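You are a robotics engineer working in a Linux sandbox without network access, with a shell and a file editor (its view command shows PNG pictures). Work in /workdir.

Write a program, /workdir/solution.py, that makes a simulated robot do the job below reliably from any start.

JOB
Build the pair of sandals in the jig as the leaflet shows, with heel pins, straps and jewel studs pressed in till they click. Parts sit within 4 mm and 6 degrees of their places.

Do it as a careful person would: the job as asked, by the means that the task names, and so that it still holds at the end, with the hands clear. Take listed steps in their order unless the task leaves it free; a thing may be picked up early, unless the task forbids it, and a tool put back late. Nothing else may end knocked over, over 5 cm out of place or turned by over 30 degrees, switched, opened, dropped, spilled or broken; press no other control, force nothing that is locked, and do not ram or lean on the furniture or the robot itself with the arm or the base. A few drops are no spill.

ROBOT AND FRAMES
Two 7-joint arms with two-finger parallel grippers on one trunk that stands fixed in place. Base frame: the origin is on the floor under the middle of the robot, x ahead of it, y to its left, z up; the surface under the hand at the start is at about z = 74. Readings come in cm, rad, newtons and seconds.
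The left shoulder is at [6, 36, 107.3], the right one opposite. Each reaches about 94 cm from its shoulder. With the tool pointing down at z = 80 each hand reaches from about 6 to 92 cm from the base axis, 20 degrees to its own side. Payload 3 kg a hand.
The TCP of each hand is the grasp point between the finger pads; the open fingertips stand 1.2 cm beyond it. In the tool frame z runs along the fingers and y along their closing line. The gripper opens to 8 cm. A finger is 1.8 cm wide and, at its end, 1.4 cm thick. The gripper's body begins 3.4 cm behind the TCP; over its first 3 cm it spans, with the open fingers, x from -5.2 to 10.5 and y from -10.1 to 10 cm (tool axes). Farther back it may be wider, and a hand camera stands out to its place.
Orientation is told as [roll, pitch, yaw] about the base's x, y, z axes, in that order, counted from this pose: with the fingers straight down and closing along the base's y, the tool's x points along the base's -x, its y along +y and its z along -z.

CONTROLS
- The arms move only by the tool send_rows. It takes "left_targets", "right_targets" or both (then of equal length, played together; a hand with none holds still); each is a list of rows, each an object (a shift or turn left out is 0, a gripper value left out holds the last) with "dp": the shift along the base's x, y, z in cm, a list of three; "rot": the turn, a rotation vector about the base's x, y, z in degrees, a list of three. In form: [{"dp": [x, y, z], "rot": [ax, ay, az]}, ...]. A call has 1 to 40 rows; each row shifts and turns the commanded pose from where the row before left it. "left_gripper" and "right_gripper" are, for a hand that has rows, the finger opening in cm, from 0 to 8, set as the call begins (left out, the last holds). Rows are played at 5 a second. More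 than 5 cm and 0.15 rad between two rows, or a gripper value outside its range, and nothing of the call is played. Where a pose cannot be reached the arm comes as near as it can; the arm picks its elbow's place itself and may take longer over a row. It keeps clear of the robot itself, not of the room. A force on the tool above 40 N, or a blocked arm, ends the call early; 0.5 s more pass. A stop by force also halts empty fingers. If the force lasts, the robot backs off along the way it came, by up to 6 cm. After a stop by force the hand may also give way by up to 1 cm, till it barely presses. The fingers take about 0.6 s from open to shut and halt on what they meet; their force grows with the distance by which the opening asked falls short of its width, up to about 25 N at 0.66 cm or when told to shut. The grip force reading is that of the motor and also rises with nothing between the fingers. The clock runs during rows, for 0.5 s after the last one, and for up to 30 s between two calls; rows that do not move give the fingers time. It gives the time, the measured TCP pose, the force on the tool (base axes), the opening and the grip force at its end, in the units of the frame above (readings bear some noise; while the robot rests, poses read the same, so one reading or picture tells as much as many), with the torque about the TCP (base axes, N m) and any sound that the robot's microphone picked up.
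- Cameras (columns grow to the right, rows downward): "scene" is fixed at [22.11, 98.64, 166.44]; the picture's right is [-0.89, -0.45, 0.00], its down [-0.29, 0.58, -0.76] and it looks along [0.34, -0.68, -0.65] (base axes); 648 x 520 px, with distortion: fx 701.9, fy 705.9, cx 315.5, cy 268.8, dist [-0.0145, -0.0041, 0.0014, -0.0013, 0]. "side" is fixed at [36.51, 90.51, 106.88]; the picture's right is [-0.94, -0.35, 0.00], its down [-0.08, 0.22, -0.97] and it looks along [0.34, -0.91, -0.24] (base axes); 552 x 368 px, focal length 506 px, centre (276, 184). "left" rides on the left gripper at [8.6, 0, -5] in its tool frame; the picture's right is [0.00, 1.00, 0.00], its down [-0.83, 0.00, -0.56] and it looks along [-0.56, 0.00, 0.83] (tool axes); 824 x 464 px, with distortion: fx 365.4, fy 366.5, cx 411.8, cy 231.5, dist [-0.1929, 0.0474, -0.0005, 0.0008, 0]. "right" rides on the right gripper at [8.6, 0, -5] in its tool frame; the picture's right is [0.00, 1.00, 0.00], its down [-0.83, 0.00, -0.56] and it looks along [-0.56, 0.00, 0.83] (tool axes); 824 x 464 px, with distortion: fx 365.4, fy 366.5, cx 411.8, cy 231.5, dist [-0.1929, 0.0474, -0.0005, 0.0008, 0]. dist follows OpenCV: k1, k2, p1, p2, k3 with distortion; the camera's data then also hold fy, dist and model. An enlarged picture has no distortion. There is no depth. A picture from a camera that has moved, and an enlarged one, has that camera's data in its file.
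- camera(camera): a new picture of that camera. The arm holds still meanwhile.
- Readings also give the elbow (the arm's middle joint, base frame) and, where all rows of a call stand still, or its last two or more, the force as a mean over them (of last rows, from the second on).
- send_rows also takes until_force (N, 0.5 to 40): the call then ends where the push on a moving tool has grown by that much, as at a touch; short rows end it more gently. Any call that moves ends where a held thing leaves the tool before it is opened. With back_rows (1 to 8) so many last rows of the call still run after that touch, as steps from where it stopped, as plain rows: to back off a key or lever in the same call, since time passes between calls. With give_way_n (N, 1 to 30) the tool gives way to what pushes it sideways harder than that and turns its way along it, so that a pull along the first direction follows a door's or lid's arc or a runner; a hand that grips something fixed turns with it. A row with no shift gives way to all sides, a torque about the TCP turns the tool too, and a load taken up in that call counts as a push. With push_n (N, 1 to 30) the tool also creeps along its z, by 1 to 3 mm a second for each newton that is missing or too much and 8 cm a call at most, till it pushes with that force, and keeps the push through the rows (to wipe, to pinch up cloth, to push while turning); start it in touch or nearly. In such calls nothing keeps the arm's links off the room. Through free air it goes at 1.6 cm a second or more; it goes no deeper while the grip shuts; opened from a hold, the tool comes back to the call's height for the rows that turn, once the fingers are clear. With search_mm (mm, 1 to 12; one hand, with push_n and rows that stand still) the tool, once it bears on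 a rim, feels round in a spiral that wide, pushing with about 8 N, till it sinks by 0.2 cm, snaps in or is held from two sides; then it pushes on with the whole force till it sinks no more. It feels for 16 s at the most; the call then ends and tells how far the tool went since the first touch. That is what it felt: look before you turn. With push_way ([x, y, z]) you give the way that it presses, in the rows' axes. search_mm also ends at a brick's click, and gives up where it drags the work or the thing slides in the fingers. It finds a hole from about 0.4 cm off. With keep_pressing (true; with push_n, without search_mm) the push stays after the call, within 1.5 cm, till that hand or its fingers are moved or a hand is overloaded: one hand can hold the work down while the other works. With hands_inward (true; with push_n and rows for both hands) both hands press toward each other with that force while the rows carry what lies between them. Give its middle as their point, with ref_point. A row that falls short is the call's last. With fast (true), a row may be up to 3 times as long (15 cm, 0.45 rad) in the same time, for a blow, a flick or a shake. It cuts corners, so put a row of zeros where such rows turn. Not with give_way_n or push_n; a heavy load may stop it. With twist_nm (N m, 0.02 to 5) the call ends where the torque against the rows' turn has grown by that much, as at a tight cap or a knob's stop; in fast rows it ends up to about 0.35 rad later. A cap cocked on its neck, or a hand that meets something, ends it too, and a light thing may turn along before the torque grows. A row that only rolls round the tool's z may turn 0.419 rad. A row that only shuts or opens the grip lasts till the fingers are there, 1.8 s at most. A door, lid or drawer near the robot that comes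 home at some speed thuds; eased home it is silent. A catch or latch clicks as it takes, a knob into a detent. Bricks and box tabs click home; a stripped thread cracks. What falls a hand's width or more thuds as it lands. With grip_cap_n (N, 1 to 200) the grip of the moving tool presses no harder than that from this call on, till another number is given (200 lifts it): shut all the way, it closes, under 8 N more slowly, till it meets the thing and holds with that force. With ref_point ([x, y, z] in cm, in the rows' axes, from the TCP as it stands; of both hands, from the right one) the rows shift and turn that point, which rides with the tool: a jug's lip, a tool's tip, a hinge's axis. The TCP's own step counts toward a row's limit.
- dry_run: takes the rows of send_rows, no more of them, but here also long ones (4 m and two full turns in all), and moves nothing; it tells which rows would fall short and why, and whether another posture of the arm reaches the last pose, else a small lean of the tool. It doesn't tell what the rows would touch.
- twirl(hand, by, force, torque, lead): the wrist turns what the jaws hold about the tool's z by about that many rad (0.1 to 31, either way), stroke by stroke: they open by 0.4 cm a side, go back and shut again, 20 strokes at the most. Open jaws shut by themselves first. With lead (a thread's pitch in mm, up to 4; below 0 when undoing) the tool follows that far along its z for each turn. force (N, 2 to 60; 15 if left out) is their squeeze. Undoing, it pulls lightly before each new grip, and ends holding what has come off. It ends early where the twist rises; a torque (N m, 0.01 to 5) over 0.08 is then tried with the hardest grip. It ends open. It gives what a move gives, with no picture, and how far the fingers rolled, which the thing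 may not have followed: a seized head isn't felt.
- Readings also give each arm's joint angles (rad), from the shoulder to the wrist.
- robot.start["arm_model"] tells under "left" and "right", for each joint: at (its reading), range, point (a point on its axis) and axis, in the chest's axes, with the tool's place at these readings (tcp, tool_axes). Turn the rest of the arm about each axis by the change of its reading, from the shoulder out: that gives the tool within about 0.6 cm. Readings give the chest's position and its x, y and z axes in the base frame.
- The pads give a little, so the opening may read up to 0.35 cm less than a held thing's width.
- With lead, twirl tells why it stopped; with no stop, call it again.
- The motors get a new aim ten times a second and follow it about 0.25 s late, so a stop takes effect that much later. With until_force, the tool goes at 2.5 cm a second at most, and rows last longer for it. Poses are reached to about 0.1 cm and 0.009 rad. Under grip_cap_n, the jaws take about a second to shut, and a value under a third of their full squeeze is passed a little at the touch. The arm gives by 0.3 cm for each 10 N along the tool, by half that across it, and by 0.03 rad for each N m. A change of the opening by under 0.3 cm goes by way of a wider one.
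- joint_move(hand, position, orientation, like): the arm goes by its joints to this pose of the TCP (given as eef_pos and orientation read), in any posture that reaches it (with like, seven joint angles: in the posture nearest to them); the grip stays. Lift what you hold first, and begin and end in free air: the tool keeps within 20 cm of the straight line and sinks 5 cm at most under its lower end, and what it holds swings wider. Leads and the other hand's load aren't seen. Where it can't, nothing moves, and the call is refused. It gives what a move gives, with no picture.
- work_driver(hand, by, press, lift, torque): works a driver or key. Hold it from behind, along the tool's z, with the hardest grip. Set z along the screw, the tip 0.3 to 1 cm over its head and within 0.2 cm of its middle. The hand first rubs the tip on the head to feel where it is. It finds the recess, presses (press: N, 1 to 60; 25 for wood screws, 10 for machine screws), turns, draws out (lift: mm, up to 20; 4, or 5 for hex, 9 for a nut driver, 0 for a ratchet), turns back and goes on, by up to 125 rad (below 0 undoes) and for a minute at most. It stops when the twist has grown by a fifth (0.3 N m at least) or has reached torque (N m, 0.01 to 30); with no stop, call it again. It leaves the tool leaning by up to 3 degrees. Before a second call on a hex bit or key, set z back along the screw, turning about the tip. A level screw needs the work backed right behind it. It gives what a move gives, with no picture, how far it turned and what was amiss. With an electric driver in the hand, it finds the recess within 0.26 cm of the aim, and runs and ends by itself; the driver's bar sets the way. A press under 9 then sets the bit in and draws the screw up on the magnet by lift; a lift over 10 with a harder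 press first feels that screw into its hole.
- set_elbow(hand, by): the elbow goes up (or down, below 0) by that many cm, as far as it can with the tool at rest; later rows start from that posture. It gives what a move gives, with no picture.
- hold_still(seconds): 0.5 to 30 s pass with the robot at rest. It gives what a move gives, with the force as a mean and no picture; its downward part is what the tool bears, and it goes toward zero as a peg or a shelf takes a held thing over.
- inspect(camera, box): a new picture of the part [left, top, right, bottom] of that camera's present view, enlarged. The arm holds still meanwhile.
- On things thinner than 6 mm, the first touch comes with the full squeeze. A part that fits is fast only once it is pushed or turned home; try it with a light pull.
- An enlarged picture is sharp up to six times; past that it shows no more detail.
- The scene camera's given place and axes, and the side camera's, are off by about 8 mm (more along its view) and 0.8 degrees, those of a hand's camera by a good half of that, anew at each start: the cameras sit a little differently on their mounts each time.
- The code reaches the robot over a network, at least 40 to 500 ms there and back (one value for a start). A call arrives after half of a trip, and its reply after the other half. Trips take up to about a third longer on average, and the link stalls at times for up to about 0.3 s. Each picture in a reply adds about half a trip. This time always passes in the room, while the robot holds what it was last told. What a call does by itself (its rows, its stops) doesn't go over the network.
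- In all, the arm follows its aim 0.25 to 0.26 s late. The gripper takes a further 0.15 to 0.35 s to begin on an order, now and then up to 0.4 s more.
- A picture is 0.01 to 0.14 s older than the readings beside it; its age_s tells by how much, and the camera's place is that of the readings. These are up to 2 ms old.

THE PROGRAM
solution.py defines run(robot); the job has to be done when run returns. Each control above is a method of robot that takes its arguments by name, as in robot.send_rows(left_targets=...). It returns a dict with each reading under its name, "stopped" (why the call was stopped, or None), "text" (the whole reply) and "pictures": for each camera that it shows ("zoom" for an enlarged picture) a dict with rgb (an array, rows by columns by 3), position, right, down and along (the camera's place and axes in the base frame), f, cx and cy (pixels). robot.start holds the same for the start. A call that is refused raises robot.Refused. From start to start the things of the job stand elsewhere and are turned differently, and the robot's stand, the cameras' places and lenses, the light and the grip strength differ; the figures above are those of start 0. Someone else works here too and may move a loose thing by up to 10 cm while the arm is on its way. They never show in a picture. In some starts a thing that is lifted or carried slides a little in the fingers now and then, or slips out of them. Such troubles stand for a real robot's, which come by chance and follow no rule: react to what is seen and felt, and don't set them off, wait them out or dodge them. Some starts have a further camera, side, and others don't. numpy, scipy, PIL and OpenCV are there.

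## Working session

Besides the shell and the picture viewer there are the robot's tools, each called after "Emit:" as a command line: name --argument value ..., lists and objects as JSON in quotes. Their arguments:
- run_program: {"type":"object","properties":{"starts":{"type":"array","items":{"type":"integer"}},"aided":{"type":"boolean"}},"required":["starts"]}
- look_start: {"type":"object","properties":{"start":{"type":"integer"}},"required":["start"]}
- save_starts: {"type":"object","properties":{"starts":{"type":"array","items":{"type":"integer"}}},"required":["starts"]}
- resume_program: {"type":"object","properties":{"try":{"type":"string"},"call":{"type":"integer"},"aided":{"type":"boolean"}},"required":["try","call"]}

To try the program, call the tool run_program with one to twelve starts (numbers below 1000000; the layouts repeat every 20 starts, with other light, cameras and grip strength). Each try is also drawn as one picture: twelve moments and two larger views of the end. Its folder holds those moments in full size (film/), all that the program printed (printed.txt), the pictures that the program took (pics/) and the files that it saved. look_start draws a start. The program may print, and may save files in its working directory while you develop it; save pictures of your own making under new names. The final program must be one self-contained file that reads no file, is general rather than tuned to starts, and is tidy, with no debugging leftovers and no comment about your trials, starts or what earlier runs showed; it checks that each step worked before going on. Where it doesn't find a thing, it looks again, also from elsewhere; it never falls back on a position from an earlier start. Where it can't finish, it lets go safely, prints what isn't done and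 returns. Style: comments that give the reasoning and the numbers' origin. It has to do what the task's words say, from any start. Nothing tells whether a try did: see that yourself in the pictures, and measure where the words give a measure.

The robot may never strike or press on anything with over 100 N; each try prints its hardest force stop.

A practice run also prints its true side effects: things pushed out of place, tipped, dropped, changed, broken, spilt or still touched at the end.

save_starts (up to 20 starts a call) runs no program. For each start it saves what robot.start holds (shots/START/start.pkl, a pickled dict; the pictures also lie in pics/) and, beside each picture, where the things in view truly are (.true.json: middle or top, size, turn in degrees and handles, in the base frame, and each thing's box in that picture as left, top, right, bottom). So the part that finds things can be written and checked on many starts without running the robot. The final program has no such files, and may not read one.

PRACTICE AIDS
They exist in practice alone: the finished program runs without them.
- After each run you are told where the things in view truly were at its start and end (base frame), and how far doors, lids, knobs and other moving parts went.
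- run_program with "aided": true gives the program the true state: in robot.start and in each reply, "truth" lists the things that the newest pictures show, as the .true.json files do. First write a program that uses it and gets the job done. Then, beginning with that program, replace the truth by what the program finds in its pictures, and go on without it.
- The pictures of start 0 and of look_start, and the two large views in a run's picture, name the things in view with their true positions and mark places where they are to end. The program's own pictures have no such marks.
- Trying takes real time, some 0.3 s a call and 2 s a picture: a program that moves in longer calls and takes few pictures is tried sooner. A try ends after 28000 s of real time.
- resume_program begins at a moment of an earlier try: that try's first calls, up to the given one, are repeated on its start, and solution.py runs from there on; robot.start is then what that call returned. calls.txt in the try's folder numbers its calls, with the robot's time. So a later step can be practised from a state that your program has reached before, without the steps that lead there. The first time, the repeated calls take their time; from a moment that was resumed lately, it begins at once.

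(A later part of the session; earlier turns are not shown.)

```bash
cd /workdir && cat src/c_vision.py; cat tools/dev.py; cat tools/lg.sh
```

```text
# ---------------------------------------------------------------- pictures

def colour_tables():
    """For each colour its chance, 0 to 255, over a grid of 64 x 64 x 64 tints."""
    tints = np.indices((64, 64, 64), np.float32).reshape(3, -1).T * TINT_STEP + TINT_LOW
    odds = {name: np.exp(-0.5 * (((tints - mean) / spread) ** 2).sum(axis=1)) / np.prod(spread)
            for name, (mean, spread) in COLOURS.items()}
    total = sum(odds.values()) + 2      # the 2 is a floor for colours of no class
    return {name: np.uint8(255 * value / total) for name, value in odds.items()}


TINT_LOW, TINT_STEP = np.float32([-0.7, -0.5, 2.6]), np.float32([0.021, 0.024, 0.05])
CHANCES = colour_tables()


class View:
    """A pinhole picture and where it was taken from."""

    def __init__(self, picture, hand=None, mount=np.eye(4), cast=np.zeros(3)):
        self.hand, self.cast = hand, cast
        self.f, self.cx, self.cy = picture["f"], picture["cx"], picture["cy"]
        self.rgb = picture["rgb"]
        self.valid = np.ones(self.rgb.shape[:2], np.uint8)
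        if "dist" in picture:
            self.straighten(picture)
        u, _, vt = np.linalg.svd(np.array([picture["right"], picture["down"], picture["along"]]).T)
        self.told = pose(picture["position"], u @ vt)
        self.pose = self.told @ mount
        self.screens = np.zeros((0, 3, 3))      # triangles, in the camera's frame, that block its sight
        self.levels, self.coats, self.votes = {}, {}, None

    def straighten(self, picture):
        """Takes the lens's distortion out; the picture grows so as to keep its corners."""
        height, width = self.rgb.shape[:2]
        size = (int(width * 1.25), int(height * 1.2))
        old = np.array([[self.f, 0, self.cx], [0, picture["fy"], self.cy], [0, 0, 1]])
        self.cx, self.cy = size[0] / 2, size[1] / 2
        new = np.array([[self.f, 0, self.cx], [0, self.f, self.cy], [0, 0, 1]])
        maps = cv2.initUndistortRectifyMap(old, np.array(picture["dist"]), None, new, size, cv2.CV_32FC1)
        self.rgb = cv2.remap(self.rgb, *maps, cv2.INTER_CUBIC, borderMode=cv2.BORDER_REPLICATE)
        self.valid = cv2.erode(cv2.remap(self.valid, *maps, cv2.INTER_NEAREST), np.ones((5, 5)))

    def seen_from(self, frame):
        """The same picture with its pose told in another frame, such as a hand's."""
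        other = copy.copy(self)
        other.pose = inverse(frame) @ self.pose
        return other

    def local(self, points):
        return (points - self.pose[:3, 3]) @ self.pose[:3, :3]

    def pixels(self, local):
        return local[..., :2] / np.maximum(local[..., 2:], 0.5) * self.f + [self.cx, self.cy]

    def project(self, points):
        return self.pixels(self.local(points))

    def rays(self, pixels):
        pixels = np.asarray(pixels, float)
        flat = (pixels - [self.cx, self.cy]) / self.f
        return unit(np.concatenate([flat, np.ones_like(flat[..., :1])], axis=-1) @ self.pose[:3, :3].T)

    def look_up(self, image, pixels, outside=0):
        """Values of a one-channel image of this picture's size at these pixels."""
        column, row = np.rint(pixels[..., 0]).astype(int), np.rint(pixels[..., 1]).astype(int)
        inside = (column >= 0) & (column < image.shape[1]) & (row >= 0) & (row < image.shape[0])
        return np.where(inside, image[row * inside, column * inside], outside)

    def shows(self, points):
        local = self.local(np.asarray(points))
        return (local[..., 2] > 2) & (self.look_up(self.valid, self.pixels(local)) > 0)

    def tints(self):
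        """Each pixel's two colour ratios and brightness, with the camera's cast taken out."""
        r, g, b = np.log(cv2.GaussianBlur(self.rgb, (0, 0), 0.8) + np.float32(8)).transpose(2, 0, 1)
        return np.stack([r - g, g - b, (r + g + b) / 3], axis=-1) - np.float32(self.cast)

    def off_colour(self):
        """By how much the wood and the green table differ from their usual tints."""
        some = self.tints()[::4, ::4][self.valid[::4, ::4] > 0]
        off = np.vstack([some - COLOURS[name][0] for name in ("wood", "green")] + [np.zeros(3)])
        return np.median(off[(np.abs(off[:, :2]) < 0.12).all(axis=1)], axis=0)

    def coat(self, paint):
        """For each pixel the chance, 0 to 255, that it has one of these colours."""
        if not self.coats:
            bins = np.clip((self.tints() - TINT_LOW) / TINT_STEP + 0.5, 0, 63).astype(np.int32) @ np.int32([4096, 64, 1])
            self.coats.update({(name,): table[bins] for name, table in CHANCES.items()})
        if paint not in self.coats:
            self.coats[paint] = sum(self.coats[name, ] for name in paint)
        return self.coats[paint]

    def steps(self, scale, within):
        """For each pixel, 0 to 1, whether a sharp step in colour lies near. scale is in pixels to a cm."""
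        blur = max(0.6, 0.04 * scale)
        colours = np.log(cv2.GaussianBlur(self.rgb, (0, 0), blur) + np.float32(20))
        slope = np.hypot(cv2.Sobel(colours, -1, 1, 0), cv2.Sobel(colours, -1, 0, 1)).max(axis=2) * blur
        size = int(within * scale / 2) * 2 + 1
        return cv2.dilate(np.clip(slope / 0.25 - 0.5, 0, 1), np.ones((size, size)))

    def cover(self, groups, margin):
        """The pixels in or near the convex outline of one of these groups of points."""
        mask = np.zeros_like(self.valid)
        for points in groups:
            outline = cv2.convexHull(np.rint(self.project(points)).astype(np.int32))
            if self.local(points)[:, 2].min() > 0.5:
                cv2.polylines(cv2.fillConvexPoly(mask, outline, 1), [outline], True, 1, margin)
        return mask > 0

    def profiles(self, pixels, step):
        """Log colour at these pixels, smoothed to suit samples that lie step pixels apart.

        The logarithm gives an edge on a black part about the weight of one on a white part.
        """
        level = int(np.clip(np.floor(np.log2(max(step, 1)) + 0.3), 0, 4))
        if level not in self.levels:
            image = self.rgb
            for _ in range(level):
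                image = cv2.pyrDown(image)
            self.levels[level] = image if level else cv2.GaussianBlur(image, (0, 0), 0.6)
        colours = cv2.remap(self.levels[level], np.float32(pixels / 2 ** level), None, cv2.INTER_LINEAR,
                            borderMode=cv2.BORDER_REPLICATE)
        return np.log(colours + np.float32(20))

    def depths(self, triangles):
        """Depth of the nearest of these triangles and the screens, for every third pixel."""
        nearness = np.full(self.valid[::3, ::3].shape, 1e-3, np.float32)
        corners = np.concatenate([self.local(triangles), self.screens])
        rows, columns = np.indices(nearness.shape, np.float32) * 3
        for triangle in corners[(corners[..., 2].max(axis=1) > 1) & (np.linalg.det(corners) < -1e-6)]:
            outline = []        # what lies more than 1 cm before the camera
            for a, b in zip(triangle, np.roll(triangle, -1, axis=0)):
                outline += [a] * bool(a[2] > 1)
                if (a[2] > 1) != (b[2] > 1):
                    outline.append(a + (b - a) * (1 - a[2]) / (b[2] - a[2]))
            spots = np.rint(self.pixels(np.array(outline)) / 3).astype(np.int32)
            low, high = np.maximum(spots.min(axis=0), 0), np.maximum(spots.max(axis=0) + 1, 0)
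            window = np.s_[low[1]:high[1], low[0]:high[0]]
            if nearness[window].size:
                inside = cv2.fillConvexPoly(np.zeros(nearness[window].shape, np.uint8), spots - low, 1)
                a, b, c = np.linalg.solve(triangle, np.ones(3))
                plane = (a * (columns[window] - self.cx) + b * (rows[window] - self.cy)) / self.f + c
                nearness[window] = np.maximum(nearness[window], np.minimum(plane, 1 / max(triangle[:, 2].min(), 1)) * inside)
        return 1 / nearness

    def hides(self, points, triangles):
        """Which of the points lie behind one of the triangles or of this view's screens."""
        local = self.local(points)
        corners = np.concatenate([self.local(triangles), self.screens])
        corners = corners[(corners[..., 2].max(axis=1) > 1) & (np.linalg.det(corners) < -1e-9)]
        flat, spots = corners[..., :2] / np.maximum(corners[..., 2:], 1e-3), local[:, :2] / local[:, 2:]
        low, high = flat.min(axis=1), flat.max(axis=1)
        near = (high > spots.min(axis=0)).all(axis=1) & (low < spots.max(axis=0)).all(axis=1)
        corners, low, high = corners[near], low[near], high[near]
        i, j = np.nonzero((spots[:, :1] > low[:, 0]) & (spots[:, :1] < high[:, 0])
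                          & (spots[:, 1:] > low[:, 1]) & (spots[:, 1:] < high[:, 1]))
        # The point as a mix of the three corners: all shares positive and over 1 in sum is behind.
        shares = np.einsum("nk,nkc->nc", local[i], np.linalg.inv(corners)[j])
        behind = (shares.min(axis=1) > 0) & (shares.sum(axis=1) > 1 + 0.05 / local[i, 2])
        return np.bincount(i[behind], minlength=len(points)) > 0


class Edges:
    """The edge samples of a shape that one view should show, and where it does show them."""

    def __init__(self, view, shape, at, blockers=(), most=320):
        self.view, self.shape = view, shape
        sight = apply(inverse(at), view.pose[:3, 3]) - shape.edge
        front1, front2 = dots(sight, shape.normal1) > 0, dots(sight, shape.normal2) > 0
        wanted = (front1 != front2) | (front1 & shape.sharp)
        wanted &= np.abs(dots(unit(sight), shape.tangent)) < 0.93
        index = np.nonzero(wanted & view.shows(apply(at, shape.edge)))[0]
        self.wanted = shape.length[wanted].sum()
        if len(index):
            lift = np.where(shape.mark[index], 0.25, 0.03)      # a hole's rim may lie down in a groove
            proud = shape.edge[index] + lift[:, None] * unit(shape.normal1[index] + shape.normal2[index])
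            index = index[~view.hides(apply(at, proud), np.concatenate([apply(at, shape.triangles), *blockers]))]
        self.seen = shape.length[index].sum()
        self.index = index[::max(1, int(np.ceil(len(index) / most)))]
        self.contour = (front1 != front2)[self.index]
        self.outline = self.contour | shape.mark[self.index]
        # Across a contour, the way out of the shape lies between its two faces' normals.
        self.outward = (shape.normal1 + shape.normal2)[self.index]

    def search(self, at, reach):
        """Looks up to reach cm to both sides of each sample for the step in colour that is its edge."""
        view, steps = self.view, 8
        local = view.local(apply(at, self.shape.edge[self.index]))
        tangent = self.shape.tangent[self.index] @ at[:3, :3].T @ view.pose[:3, :3]
        pixels = view.pixels(local)
        along = unit(view.pixels(local + 0.01 * tangent) - pixels)
        across = along[:, ::-1] * [1, -1]
        outward = view.pixels(local + 0.01 * self.outward @ at[:3, :3].T @ view.pose[:3, :3]) - pixels
        across *= np.where(dots(across, outward) < 0, -1, 1)[:, None]
        self.scale = view.f / np.median(local[:, 2])            # pixels to a cm
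        step = max(0.8, reach * self.scale / steps)
        offsets = np.arange(-steps - 2, steps + 3) * step
        beside = min(1.5 * step + 1, 0.12 * self.scale)
        line = pixels[:, None] + offsets[:, None] * across[:, None]
        colours = sum(view.profiles(line + way * beside * along[:, None], step) for way in (-1, 0, 1)) / 3
        slope = np.sqrt((colours[:, 2:] - colours[:, :-2]) ** 2 @ np.ones(3))
        before, middle, after = slope[:, :-2], slope[:, 1:-1], slope[:, 2:]
        peak = (middle >= before) & (middle > after) & (middle > 0.035)
        nearness = np.exp(-0.5 * (np.arange(-steps, steps + 1) / (0.6 * steps)) ** 2)
        fitting = np.ones(middle.shape)
        if self.shape.paint and reach > 0.12:
            # In a wide search, favour a step that has the shape's own colour on its inner side only.
            gap = max(step, 2.0)
            inner, outer = (view.look_up(view.coat(self.shape.paint), pixels[:, None] + (
                offsets[2:-2, None] + way * gap) * across[:, None]) / 255 for way in (-1, 1))
            fitting = np.where(self.contour[:, None], 0.25 + 0.75 * np.maximum(inner - outer, 0), 0.5)
        best = np.argmax(peak * np.minimum(middle, 0.6) ** 0.7 * nearness * fitting, axis=1)
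        rows = np.arange(len(best))
        self.fitting = fitting[rows, best]
        b, m, a = before[rows, best], middle[rows, best], after[rows, best]
        offset = (best - steps + 0.5 * (b - a) / np.minimum(b - 2 * m + a, -1e-6) * peak[rows, best]) * step
        self.strength = m * peak[rows, best]
        # Each find is kept as the plane through the camera and the edge, in the camera's frame.
        found = (pixels + offset[:, None] * across - [view.cx, view.cy]) / view.f
        self.planes = unit(np.cross(np.c_[found, np.ones(len(found))], np.c_[along, np.zeros(len(found))]))

    def errors(self, at):
        """Sample points, the normals of their planes, and their distances from these planes."""
        points = apply(at, self.shape.edge[self.index])
        normals = self.planes @ self.view.pose[:3, :3].T
        return points, normals, dots(points - self.view.pose[:3, 3], normals)

    def weights(self, errors, reach, ease=1):
        """Weak steps count less, and so do finds that disagree with the rest (Cauchy weights).

        A crease inside the outline is trusted only in a narrow search: in a wide one it is drawn to
        the stronger outline beside it. Neighbouring samples err alike, so a view counts as 40 at most.
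        """
        spread = max(0.22 * reach, 0.6 / self.scale)
        trust = np.minimum(self.strength / 0.15, 1) * np.where(self.outline, 1, 0.15 if reach > 0.12 else 0.6)
        trust = trust * self.fitting * min(1, 40 / len(errors))
        return trust / (1 + (errors / spread / ease) ** 2) ** 2 / (spread + 0.01) ** 2

    def found(self, at):
        """The share of the outline that the picture shows within 0.04 cm, or 1.2 pixels."""
        close = np.abs(self.errors(at)[2]) < max(0.04, 1.2 / self.scale)
        return np.average(close * np.minimum(self.strength / 0.1, 1), weights=np.where(self.outline, 1, 0.2))


def twist_between(a, b, about):
    """The twist about a point that takes pose a to pose b."""
    return np.r_[apply(b @ inverse(a), about) - about, turn_between(a, b)]


def slack(shift, degrees, axes=np.eye(3)):
    """Inverse covariance of a pose that is known to within so many cm and degrees, in these axes."""
    both = np.kron(np.eye(2), axes)
    return both @ np.diag(1 / np.r_[np.ones(3) * shift, np.radians(np.ones(3) * degrees)] ** 2) @ both.T


def fit(shape, at, views, reaches, known=slack(1.5, 20), blockers=(), about=None):
    """Moves a shape till its edges lie on those in the views, with ever narrower searches.

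    Returns the pose, the share of its visible outline that was found, and the share that was visible.
    """
    start, finds = at, []
    about = apply(at, shape.centre) if about is None else about
    for number, reach in enumerate(reaches):
        if number % 2 == 0:
            finds = [Edges(view, shape, at, blockers) for view in views]
            finds = [e for e in finds if len(e.index) > 8]
        for edges in finds:
            edges.search(at, reach)
        for ease in (4, 2, 1.3, 1):
            normal, pull = known.copy(), known @ twist_between(start, at, about)
            for edges in finds:
                points, planes, errors = edges.errors(at)
                slopes = np.c_[planes, np.cross(points - about, planes)]
                weighted = slopes * edges.weights(errors, reach, ease)[:, None]
                normal += weighted.T @ slopes
                pull += weighted.T @ errors
            at = twisted(at, -np.linalg.solve(normal, pull), about)
    if not finds:
        return start, 0.0, 0.0
    seen = [e.seen for e in finds]
    return at, np.average([e.found(at) for e in finds], weights=seen), max(e.seen / e.wanted for e in finds)


# ---------------------------------------------------------------- the bench and the cameras' mounts

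def find_bench(views, table):
    """Rough pose of the bench: the place and turn at which its plan best matches wood and green."""
    cell = 0.5
    x, y = np.meshgrid(np.arange(15, 115, cell), np.arange(-80, 80, cell), indexing="ij")
    ground = np.stack([x, y, np.full_like(x, table + 0.4)], axis=-1)
    votes = np.zeros(x.shape, np.float32)
    for view in views:
        r, g, b = np.log(cv2.blur(view.rgb, (3, 3)) + np.float32(10)).transpose(2, 0, 1)
        wooden = ((r > g + 0.06) & (g > b + 0.22)).astype(np.float32) - (g > r + 0.1)
        votes += view.look_up(wooden, view.project(ground)) * view.shows(ground)
    size, centre = 200, np.array([14.0, 0])
    plan = np.zeros((size, size), np.float32)
    for solid, value in [(box(-8, 32, -40, 40, 0, 1), -1)] + [(s, 1) for s in WOOD]:
        corners = (solid[0, :, :2] - centre) / cell + size / 2
        cv2.fillPoly(plan, [np.rint(corners[:, ::-1]).astype(np.int32)], value)
    best = (-np.inf, None)
    for degrees in np.arange(-40, 41, 2.0):
        turned = cv2.warpAffine(plan, cv2.getRotationMatrix2D((size / 2, size / 2), degrees, 1), (size, size))
        match = cv2.filter2D(np.clip(votes, -1, 1), -1, turned, borderType=cv2.BORDER_CONSTANT)
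        spot = np.unravel_index(match.argmax(), match.shape)
        if match[spot] > best[0]:
            rotation = turn(Z, degrees)
            best = (match[spot], pose([x[spot], y[spot], table] - rotation[:, :2] @ centre, rotation))
    return best[1], best[0] / np.abs(plan).sum()


def calibrate(views, bench, mount):
    """The bench's pose in one arm's readings, and how that arm's camera really sits on its mount.

    The bench gives the camera's aim; the open fingers, which are close by, give its place on the hand.
    """
    fingers = Shape(finger_solids(8), step=0.1)
    start, about = bench, apply(bench, BENCH.centre)
    known = np.zeros((12, 12))
    known[:6, :6], known[6:, 6:] = slack((2, 2, 0.5), (0.3, 0.3, 3)), slack(0.6, 0.6)
    for reach in (1.6, 1.2, 0.8, 0.5, 0.3, 0.2, 0.12):
        finds = []
        for view in views:
            tool = view.told @ inverse(CAMERA)
            view.pose = view.told @ mount
            view.screens = np.zeros((0, 3, 3))
            finds.append((Edges(view, fingers, tool), tool, min(reach, 0.6)))
            view.screens = view.local(apply(tool, fingers.triangles))
            finds.append((Edges(view, BENCH, bench, most=500), None, reach))
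        finds = [f for f in finds if len(f[0].index) > 8]
        for edges, tool, width in finds:
            edges.search(bench if tool is None else tool, width)
        for ease in (4, 2, 1.3, 1):
            off = np.r_[twist_between(start, bench, about), mount[:3, 3], turn_between(np.eye(4), mount)]
            normal, pull = known.copy(), known @ off
            for edges, tool, width in finds:
                points, planes, errors = edges.errors(bench if tool is None else tool)
                slopes = np.c_[np.c_[planes, np.cross(points - about, planes)] * (tool is None),
                               -edges.planes, -np.cross(edges.view.local(points), edges.planes)]
                weighted = slopes * edges.weights(errors, width, ease)[:, None] * (4 if tool is None else 0.3)
                normal += weighted.T @ slopes
                pull += weighted.T @ errors
            step = -np.linalg.solve(normal, pull)
            bench, mount = twisted(bench, step[:6], about), mount @ twisted(np.eye(4), step[6:], np.zeros(3))
            for view in views:
                view.pose = view.told @ mount
    return bench, mount, np.mean([edges.found(bench) for edges, tool, _ in finds if tool is None])
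import sys,pickle,glob,os,json,time
sys.path.insert(0,'/workdir/tools')
for _f in sorted(glob.glob('/workdir/src/*.py')): exec(compile(open(_f).read(),_f,'exec'))
from mont import mont
np.set_printoptions(precision=3,suppress=True,linewidth=200)
def mnt(x): return pose(x[:3],Rotation.from_rotvec(x[3:]).as_matrix())
def six(M): return np.r_[M[:3,3],np.degrees(Rotation.from_matrix(M[:3,:3]).as_rotvec())]
def eul(M): return np.r_[M[:3,3],Rotation.from_matrix(M[:3,:3]).as_euler('xyz',degrees=True)].round(2)
def ld(f): return pickle.load(open(f,'rb'))
def draw(v,items,up=1,rot=True,crop=None,gain=1.2,blockers=()):
    im=np.clip(cv2.resize(v.rgb,None,fx=up,fy=up,interpolation=cv2.INTER_CUBIC)*float(gain),0,255).astype(np.uint8); P=[]
    cols=[(255,0,255),(0,255,255),(255,255,0),(255,60,60)]
    for k,(shape,at) in enumerate(items):
        e=Edges(v,shape,at,blockers,most=5000); p=(v.project(apply(at,shape.edge[e.index]))+0.5)*up-0.5; P.append(p)
        for q in p: cv2.circle(im,(int(round(q[0]*16)),int(round(q[1]*16))),10,cols[k%4],-1,cv2.LINE_AA,4)
    if crop:
        p=(v.project(apply(items[0][1],items[0][0].hull))+.5)*up-.5
        c=(p.min(0)+p.max(0))/2; w,h=crop; s=max(((p.max(0)-p.min(0))*1.4/[w,h]))
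        M=np.array([[1/s,0,w/2-c[0]/s],[0,1/s,h/2-c[1]/s]]); im=cv2.warpAffine(im,M,(w,h),flags=cv2.INTER_AREA)
    return np.ascontiguousarray(im[::-1,::-1]) if rot else im
def survey_dir(s): return '/workdir/runs/%s_start%d/'%('007' if s<10 else '008',s)
_cal=ld('/workdir/view/cal.pkl') if os.path.exists('/workdir/view/cal.pkl') else {}
def survey(s):
    V=[]
    for h in HANDS:
        b,m=_cal[s,h]
        for i in range(6):
            v=View(ld(survey_dir(s)+'%s%d.pkl'%(h[0].upper(),i))['pic'],h,m); v.name='%s%d'%(h[0].upper(),i)
            v.screens=v.local(apply(v.told@inverse(CAMERA),mesh(finger_solids(8)))); v.pose=inverse(b)@v.pose; V.append(v)
    return V
def ortho(v,xr,yr,z=0,res=.08,step=5):
    x=np.arange(xr[1],xr[0],-res); y=np.arange(yr[1],yr[0],-res); XX,YY=np.meshgrid(x,y,indexing='ij')
    P=np.stack([XX,YY,0*XX+z],-1); uv=v.project(P).astype(np.float32)
    a=np.clip(cv2.remap(v.rgb,uv[...,0],uv[...,1],cv2.INTER_LINEAR)*1.2*v.shows(P)[...,None],0,255).astype(np.uint8); g=a.copy()
    for t in np.arange(np.ceil(xr[0]/step)*step,xr[1],step):
        c=int((xr[1]-t)/res); cv2.line(g,(0,c),(len(y),c),(255,0,255),1); cv2.putText(a,'%g'%t,(2,c),0,.4,(255,255,0),1)
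    for t in np.arange(np.ceil(yr[0]/step)*step,yr[1],step):
        c=int((yr[1]-t)/res); cv2.line(g,(c,0),(c,len(x)),(255,0,255),1); cv2.putText(a,'%g'%t,(c+2,12),0,.4,(255,255,0),1)
    return cv2.addWeighted(a,.7,g,.3,0)
TN={'heel tip':'heel tip','pegged heel':'heel','left slotted sole':'left sole','right slotted sole':'right sole','bent shank':'shank','left footbed':'left footbed','right footbed':'right footbed','padded heel pin':'pin','tall silver strap':'tall strap','low glitter strap':'low strap','jewel stud':'stud'}
Y0=[2,-3,7,12,-3,7,7,2,12,7,-3,7,7,2,-3,-3,12,7,7,7]
def truth(s):
    seen={}
    for f in sorted(glob.glob(f'/workdir/shots/{s}/pics/*.true.json')+glob.glob(f'/workdir/shots/{s+20}/pics/*.true.json')):
        for t in json.load(open(f))['things']: seen[t['name'],tuple(np.round(t['centre'][:2]))]=(TN[t['name']],np.array(t['centre'])-[52.6,Y0[s%20],74],t['yaw'],t['tilt'])
    return list(seen.values())
old_survey=survey
def mkview(d):
    v=View.__new__(View); v.votes=None; v.cast=np.zeros(3); v.__dict__.update(d); return v
def survey(s):
    f=sorted(glob.glob('/workdir/runs/*_start%d/survey.pkl'%s))
    V=[mkview(x) for x in ld(f[-1])['views']] if f else old_survey(s)
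    for h in HANDS:
        own=[v for v in V if v.hand==h]
        for v in own: v.cast=np.zeros(3)
        c=np.median([v.off_colour() for v in own],0)
        for v in own: v.cast=c
    return V
def world(s):
    d=ld('/workdir/view/world%d.pkl'%s); B=Bench(); B.put_up(d['leaf']); B.parts=[Part(*p) for p in d['parts']]; return B
def job(run,call=None):
    """The job as it stood at a checkpoint, with a robot that does nothing."""
    g=globals()
    if '_load' not in g: exec(open('/workdir/tools/x_dev.py').read().split('_real_run')[0],g)
    d=glob.glob('/workdir/runs/%s*'%run)[0]; fs=sorted(glob.glob(d+'/ck*.pkl'))
    class R: pass
    return g['_load'](R(),fs[-1] if call is None else [f for f in fs if int(f[-8:-4])<=call][-1])
def hd(h): return '%s w%.1f/%.1f th%d lean%d yaw%d c%.1f g%s'%(h.arm.hand[0],h.width,h.opening,angle(h.grip[:3,2],-Z),angle(h.tool[:3,2],-Z),eul(h.tool@pose(rotation=TOOL_DOWN))[5],h.cost,h.grip[:3,3].round(2))
#!/bin/bash
# lg.sh RUN [from] [to] [v]: condensed log
f=$(ls -d /workdir/runs/$1*)/log.txt
if [ -z "$4" ]; then P='arrival|  fit |confirm|closed|^ +\+ |calibrated|rows .*stop: None.*\{\} *$|rows .*TOUCH.*\{\} *$'; else P='  fit |^ +\+ '; fi
awk -v a=${2:-0} -v b=${3:-99999} '($1+0>=a && $1+0<=b) || $1+0==0' $f | grep -Ev "$P" | sed -E 's/ +/ /g; s/^ ?([0-9]+) [0-9]+ [0-9]+/\1/; s/\[ /[/g; s/ \]/]/g' | cut -c1-${W:-190}
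```

```bash
cd /workdir && ls runs | tail -8 && W=230 tools/lg.sh 016_start41 | sed -n 1,400p | grep -vE "^[0-9]+ (load|support|let go)" | tail -120
```

```text
015_start20
015_start24
015_start31
015_start33
016_start40
016_start41
016_start44
016_start46
33 search [-20 -48] [47 48] ['v019', 'v020', 'v021', 'v022'] 
37 examined pin [14.61 -2.46 2.39 -51.32 59.15 -11.49] 0.74 -> pin [14.59 -2.45 2.5 -48.76 59.85 -9.03] 0.82 True ['v022', 'v023', 'v024']
41 examined stud [17.33 -39.7 0.58 2.99 10.85 -27.8] 0.68 -> stud [17.43 -39.75 0.68 0.02 0.03 -4.9] 1.00 True ['v024', 'v025', 'v026']
47 search [15.87 8.64] [27.96 20.72] ['v027', 'v028', 'v029'] 
49 PLAN left sole [2.8 10.09 5.02 -0.03 -0.19 -102.1] -> None 1.2 r w5.6/6.6 th0 lean0 yaw77 c0.1 | r w5.6/6.6 th0 lean17 yaw90 c1.1 
65 examined left sole [-12.99 -8.43 0.83 0. -17.32 -89.91] 0.00 -> left sole [-12.97 -8.52 1.45 0.06 -14. -89.99] 0.95 True ['v031', 'v032', 'v033']
67 PLAN pin [14.59 -2.45 2.5 -48.76 59.85 -9.03] -> None 2.8 l w3.4/4.4 th81 lean10 yaw-136 c0.1 | l w3.4/4.4 th81 lean9 yaw0 c2.2 
83 examined pin [-11.1 16.98 1.6 -56.33 55.25 118.8] 0.00 -> pin [-11.09 16.91 1.73 -56.13 55.19 121.21] 0.88 True ['v035', 'v036', 'v037']
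85 PLAN heel tip [27.16 4.75 0.39 0.75 0.81 3.82] -> heel tip of the left sandal 2.5 r w0.6/1.6 th8 lean8 yaw28 c0.3 | r w0.6/1.6 th8 lean8 yaw25 c0.1 
102 seat [0.06 0.11] [0.02 4.99 0.9 0.1 0.25 -0.34] wanted [0.03 5.03 0.8 -0.01 -0.01 0.01]
102 ## Done: heel tip of the left sandal
104 PLAN heel tip [26.32 -4.9 0.36 -0.03 -0.07 -119.76] -> heel tip of the right sandal 1.8 r w3.0/4.0 th0 lean0 yaw-29 c0.7 | r w3.0/4.0 th0 lean0 yaw90 c0.6 
123 seat [0.05 0.05] [-0.03 -4.99 0.91 -0.27 -0.32 0.02] wanted [0. -5.01 0.87 0. -0.01 -0.]
123 ## Done: heel tip of the right sandal
125 PLAN heel [28.02 12.37 0.41 -0.05 -0.02 -1.1] -> heel of the left sandal 1.1 l w5.3/6.3 th0 lean0 yaw-23 c0.9 | l w5.3/6.3 th0 lean0 yaw-22 c0.0 
143 seat [0.04 0.09] [0.02 5. 1.48 0.18 0.16 -0.02] wanted [0. 5. 1.4 0. 0. -0.37]
143 ## Done: heel of the left sandal
145 PLAN heel [27.16 -11.99 0.41 0.04 -0.07 0.41] -> heel of the right sandal 0.9 r w5.1/6.1 th0 lean0 yaw0 c0.6 | r w5.1/6.1 th0 lean0 yaw0 c0.0 
165 seat [0.05 0.09] [0.06 -4.91 1.48 -0.14 0.07 -0.13] wanted [0.02 -4.92 1.4 0. 0. -0.19]
165 ## Done: heel of the right sandal
167 PLAN left sole [-12.97 -8.52 1.45 0.06 -14. -89.99] -> left sole of the left sandal 1.2 r w5.6/6.6 th0 lean14 yaw90 c0.4 | r w5.6/6.6 th0 lean0 yaw-179 c0.0 
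184 seat [0.08 0.07] [0.01 4.92 4.82 0.2 -0.14 0.45] wanted [0.06 4.95 4.8 0. 0. 0.21]
184 ## Done: left sole of the left sandal
186 PLAN right sole [0.01 -16.49 4.96 0.01 0.08 -0.03] -> right sole of the right sandal 0.6 r w5.6/6.6 th0 lean0 yaw179 c0.0 | r w5.6/6.6 th0 lean0 yaw179 c0.0 
207 seat [0.07 0.14] [0.01 -4.95 4.85 0.27 -0.22 -0.11] wanted [0.07 -4.98 4.8 0. 0. -0.1]
207 ## Done: right sole of the right sandal
211 examined shank [19.88 38.54 0.64 -0.01 -17.6 -3.93] 0.95 -> shank [19.92 38.55 0.66 0.01 -17.59 -4.05] 0.85 True ['v073', 'v074', 'v075']
213 PLAN shank [19.92 38.55 0.66 0.01 -17.59 -4.05] -> shank of the left sandal 1.7 l w1.5/2.5 th8 lean8 yaw-4 c0.2 | l w1.5/2.5 th8 lean8 yaw0 c0.6 
230 seat [0.15 0.02] [-0.05 5.05 5.21 0.67 -0.04 0.69] wanted [0.01 4.96 5.2 0. 0. 0.59]
230 ## Done: shank of the left sandal
234 examined shank [-6.61 -41.17 0.62 0.02 -17.6 -6.66] 0.93 -> shank [-6.63 -41.16 0.66 0.04 -17.6 -6.64] 0.94 True ['v081', 'v082', 'v083']
236 PLAN shank [-6.63 -41.16 0.66 0.04 -17.6 -6.64] -> shank of the right sandal 2.0 r w1.5/2.5 th8 lean8 yaw-6 c0.3 | r w1.5/2.5 th8 lean8 yaw0 c0.6 
257 seat [0.05 0.1] [0.01 -4.93 5.27 -0.88 -0.11 0.35] wanted [-0.01 -4.94 5.2 0. 0. -0.12]
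257 ## Done: shank of the right sandal
259 PLAN left footbed [9.32 37.07 2.37 -0.21 -11.34 -102.42] -> left footbed of the left sandal 1.2 l w5.5/6.5 th0 lean11 yaw77 c0.1 | l w5.5/6.5 th0 lean0 yaw-179 c0.0 
277 seat [0.07 0.08] [-0.01 4.97 5.42 -0.06 -0.19 0.78] wanted [-0.04 4.98 5.4 0. 0. 0.57]
277 ## Done: left footbed of the left sandal
279 PLAN right footbed [-0.01 -27.6 5.01 0.04 0. -0.04] -> right footbed of the right sandal 0.9 r w5.5/6.5 th0 lean0 yaw179 c0.0 | r w5.5/6.5 th0 lean0 yaw179 c0.3 
297 seat [0.08 0.17] [-0.04 -4.99 5.46 0.09 -0.3 0.09] wanted [-0.04 -4.99 5.4 0. 0. -0.11]
301 rows right 10 {'push_n': 8} stop: None F [-3.0, -2.2, 9.0] op 0.0 {} ('', [52.5, -7.91, 81.04])
304 pressed 0
306 seat [0.07 0.13] [-0.03 -4.96 5.42 0.02 -0.31 -0.02] wanted [-0.04 -4.99 5.4 0. 0. -0.11]
306 ## Done: right footbed of the right sandal
308 PLAN pin [-11.09 16.91 1.73 -56.13 55.19 121.21] -> pin of the left sandal 3.6 r w3.4/4.4 th36 lean35 yaw-177 c1.3 | r w3.4/4.4 th36 lean36 yaw-179 c2.1 
329 seat [0.07 1.76] [0.03 4.99 7.63 0.87 -0.23 150.79] wanted [0.04 4.97 5.9 0. 0. 0.81]
333 rows right 10 {'push_n': 12} stop: None F [-3.0, -2.9, 10.4] op 0.0 {} ('', [52.67, 2.0, 82.79])
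334 rows right 10 {'push_n': 20} stop: None F [-6.9, -7.0, 20.8] op 0.0 {'heard': 'snap'} ('', [52.63, 2.0, 81.55])
335 rows right 10 {'push_n': 30} stop: None F [-9.1, -7.2, 32.0] op 0.0 {} ('', [52.67, 2.04, 81.54])
340 pressed 1
342 seat [0.08 0.02] [0.07 4.99 5.9 -0.54 -0.18 150.79] wanted [0.04 4.97 5.9 0. 0. 0.81]
342 ## Done: pin of the left sandal
344 PLAN pin [16.04 14.71 2.55 -1.5 63.85 -163.24] -> pin of the right sandal 3.0 r w3.4/4.4 th27 lean36 yaw-161 c1.2 | r w3.4/4.4 th27 lean27 yaw-150 c1.2 
365 seat [0.11 0.93] [0.05 -4.9 6.81 -0.03 -0.6 -151.01] wanted [-0.05 -4.96 5.9 0. 0. 0.03]
370 rows right 10 {'push_n': 12} stop: None F [-1.8, -3.2, 10.8] op 0.0 {} ('', [52.69, -7.9, 81.95])
371 rows right 10 {'push_n': 20} stop: None F [-5.3, -4.6, 19.6] op 0.0 {'heard': 'snap'} ('', [52.7, -7.9, 81.54])
372 rows right 10 {'push_n': 30} stop: None F [-6.8, -7.8, 29.9] op 0.0 {} ('', [52.73, -7.88, 81.53])
376 pressed 2
378 seat [0.17 0.09] [0.08 -4.94 5.97 -0.24 0.61 -151.02] wanted [-0.05 -4.96 5.9 0. 0. 0.03]
378 ## Done: pin of the right sandal
380 PLAN tall strap [37.11 32.68 0.97 0.06 -0.04 172.63] -> tall strap of the left sandal 3.8 l w6.9/7.9 th27 lean26 yaw-7 c1.8 | l w6.9/7.9 th27 lean27 yaw-179 c1.3 
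395 rows left 12 {'until_force': 5} stop: None F [-2.2, 0.5, 2.7] op 6.87 {'heard': 'snap'} 
399 seat [0.04 0.06] [11.88 5.07 1.95 -0.03 -0.19 0.28] wanted [11.89 5.1 1.9 0. 0. 0.39]
403 rows left 10 {'push_n': 12} stop: None F [-5.6, 3.3, 12.2] op 0.0 {} ('', [64.51, 2.04, 81.68])
404 rows left 10 {'push_n': 20} stop: None F [-9.0, 4.7, 20.1] op 0.0 {} ('', [64.52, 2.04, 81.68])
405 rows left 10 {'push_n': 30} stop: None F [-12.8, 7.7, 29.5] op 0.0 {} ('', [64.53, 2.03, 81.68])
410 pressed 3
412 seat [0.06 -0.01] [11.94 5.1 1.87 0.11 -0.3 0.34] wanted [11.89 5.1 1.9 0. 0. 0.39]
412 ## Done: tall strap of the left sandal
413 PLAN tall strap [24.41 -26.8 1.56 -0.01 -0.03 0.04] -> tall strap of the right sandal 0.6 r w2.4/3.4 th0 lean0 yaw90 c0.0 | r w2.4/3.4 th0 lean0 yaw90 c0.0 
427 rows right 12 {'until_force': 5} stop: None F [-2.6, 0.1, 0.3] op 2.28 {'heard': 'snap'} 
431 seat [0.07 0.06] [11.97 -5.03 1.93 0.24 -0.65 -0.22] wanted [11.96 -4.99 1.9 0. 0. -0.25]
435 rows right 10 {'push_n': 12} stop: None F [-5.6, -2.6, 12.1] op 0.0 {} ('', [64.5, -8.06, 81.69])
436 rows right 10 {'push_n': 20} stop: None F [-8.8, -3.8, 20.0] op 0.0 {} ('', [64.51, -8.06, 81.69])
437 rows right 10 {'push_n': 30} stop: None F [-13.3, -6.0, 30.6] op 0.0 {} ('', [64.52, -8.05, 81.68])
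442 pressed 4
444 seat [0.06 0.05] [11.94 -5.01 1.93 -0.23 -0.27 0.19] wanted [11.96 -4.99 1.9 0. 0. -0.25]
444 ## Done: tall strap of the right sandal
445 PLAN low strap [23.12 22.49 1.36 -0.01 -0.08 25.15] -> low strap of the left sandal 2.0 l w6.2/7.2 th8 lean9 yaw25 c0.7 | l w6.2/7.2 th8 lean8 yaw-179 c0.1 
464 rows left 12 {'until_force': 5} stop: None F [-0.6, -0.6, 2.5] op 6.13 {'heard': 'snap'} 
468 seat [0.05 0.06] [15.89 5.1 1.95 0.24 0.13 179.71] wanted [15.9 5.11 1.9 0. 0. 0.33]
472 rows left 10 {'push_n': 12} stop: None F [-6.2, 4.3, 13.9] op 0.01 {} ('', [68.56, 2.13, 79.97])
473 rows left 10 {'push_n': 20} stop: None F [-8.1, 6.1, 19.2] op 0.01 {} ('', [68.57, 2.12, 79.97])
474 rows left 10 {'push_n': 30} stop: None F [-12.3, 7.9, 29.2] op 0.01 {} ('', [68.58, 2.11, 79.96])
479 pressed 5
481 seat [0.12 0.04] [15.93 5.13 1.93 -0.05 0.45 178.85] wanted [15.9 5.11 1.9 0. 0. 0.33]
481 ## Done: low strap of the left sandal
482 PLAN low strap [42.06 -33.05 0.94 -0.01 -0.05 80.23] -> None 3.7 r w1.8/2.8 th27 lean27 yaw170 c0.7 | r w1.8/2.8 th27 lean27 yaw90 c1.2 
497 examined low strap [-8.9 -16.98 0.92 -0. 0. -0.03] 0.00 -> low strap [-8.89 -16.97 1.03 0.05 -0.07 -0.12] 0.85 True ['v149', 'v150', 'v151']
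498 PLAN low strap [-8.89 -16.97 1.03 0.05 -0.07 -0.12] -> low strap of the right sandal 1.0 r w6.2/7.2 th8 lean8 yaw0 c0.2 | r w6.2/7.2 th8 lean8 yaw0 c0.1 
515 rows right 12 {'until_force': 5} stop: None F [-3.6, 0.1, 4.1] op 6.09 {'heard': 'snap'} 
519 seat [0.07 0.07] [15.94 -5.02 1.97 0.01 -0.16 -0.38] wanted [15.96 -5.09 1.9 0. 0. -0.41]
523 rows right 10 {'push_n': 12} stop: None F [-5.0, -1.8, 11.7] op 0.0 {} ('', [68.61, -7.97, 79.96])
524 rows right 10 {'push_n': 20} stop: None F [-8.6, -2.9, 19.1] op 0.0 {} ('', [68.62, -7.97, 79.95])
525 rows right 10 {'push_n': 30} stop: None F [-13.5, -4.8, 29.1] op 0.0 {} ('', [68.63, -7.96, 79.94])
530 pressed 6
532 seat [0.08 0.08] [15.95 -5.04 1.95 -0.5 -0.41 -0.36] wanted [15.96 -5.09 1.9 0. 0. -0.41]
532 ## Done: low strap of the right sandal
536 examined stud [21.91 14.72 1.09 0.02 -0. 7.24] 0.91 -> stud [21.91 14.71 1.08 0.05 0.01 1.52] 0.98 True ['v161', 'v162', 'v163']
537 PLAN stud [21.91 14.71 1.08 0.05 0.01 1.52] -> stud of the left sandal 1.0 l w2.0/3.0 th0 lean0 yaw1 c0.0 | l w2.0/3.0 th0 lean0 yaw150 c0.0 
554 rows left 9 {'until_force': 5} stop: None F [-0.9, -0.1, 1.4] op 1.83 {'heard': 'snap'} 
558 seat [0.04 0.04] [11.9 5.07 6.53 0.48 0.6 149.99] wanted [11.93 5.08 6.5 0. 0. 0.31]
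562 rows left 10 {'push_n': 12} stop: None F [-4.6, 2.0, 12.0] op 0.0 {} ('', [64.61, 2.03, 82.66])
563 rows left 10 {'push_n': 20} stop: None F [-7.4, 5.4, 19.2] op 0.0 {} ('', [64.62, 2.02, 82.66])
564 rows left 10 {'push_n': 30} stop: None F [-9.6, 7.6, 30.3] op 0.0 {} ('', [64.63, 2.01, 82.65])
569 pressed 7
571 seat [0.04 -0.02] [11.97 5.09 6.47 -0.33 0.31 149.99] wanted [11.93 5.08 6.5 0. 0. 0.31]
571 ## Done: stud of the left sandal
572 PLAN stud [17.43 -39.75 0.68 0.02 0.03 -4.9] -> stud of the right sandal 1.1 r w2.0/3.0 th0 lean0 yaw-94 c0.0 | r w2.0/3.0 th0 lean0 yaw150 c0.0 
587 rows right 9 {'until_force': 5} stop: None F [-1.4, 0.1, 2.8] op 1.86 {'heard': 'snap'} 
591 seat [0.02 0.05] [11.96 -5.04 6.53 -0.33 0.85 -119.77] wanted [11.95 -5.04 6.5 0. 0. 0.06]
595 rows right 10 {'push_n': 12} stop: None F [-4.8, -3.1, 11.8] op 0.0 {} ('', [64.58, -7.98, 82.66])
596 rows right 10 {'push_n': 20} stop: None F [-9.0, -3.6, 19.1] op 0.0 {} ('', [64.59, -7.98, 82.66])
597 rows right 10 {'push_n': 30} stop: None F [-12.6, -5.9, 30.1] op 0.0 {} ('', [64.59, -7.97, 82.65])
602 pressed 8
604 seat [0.05 0.06] [11.91 -5.02 6.56 0.49 -0.21 -119.77] wanted [11.95 -5.04 6.5 0. 0. 0.06]
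604 ## Done: stud of the right sandal
605 end, cpu 315 rss 776
```

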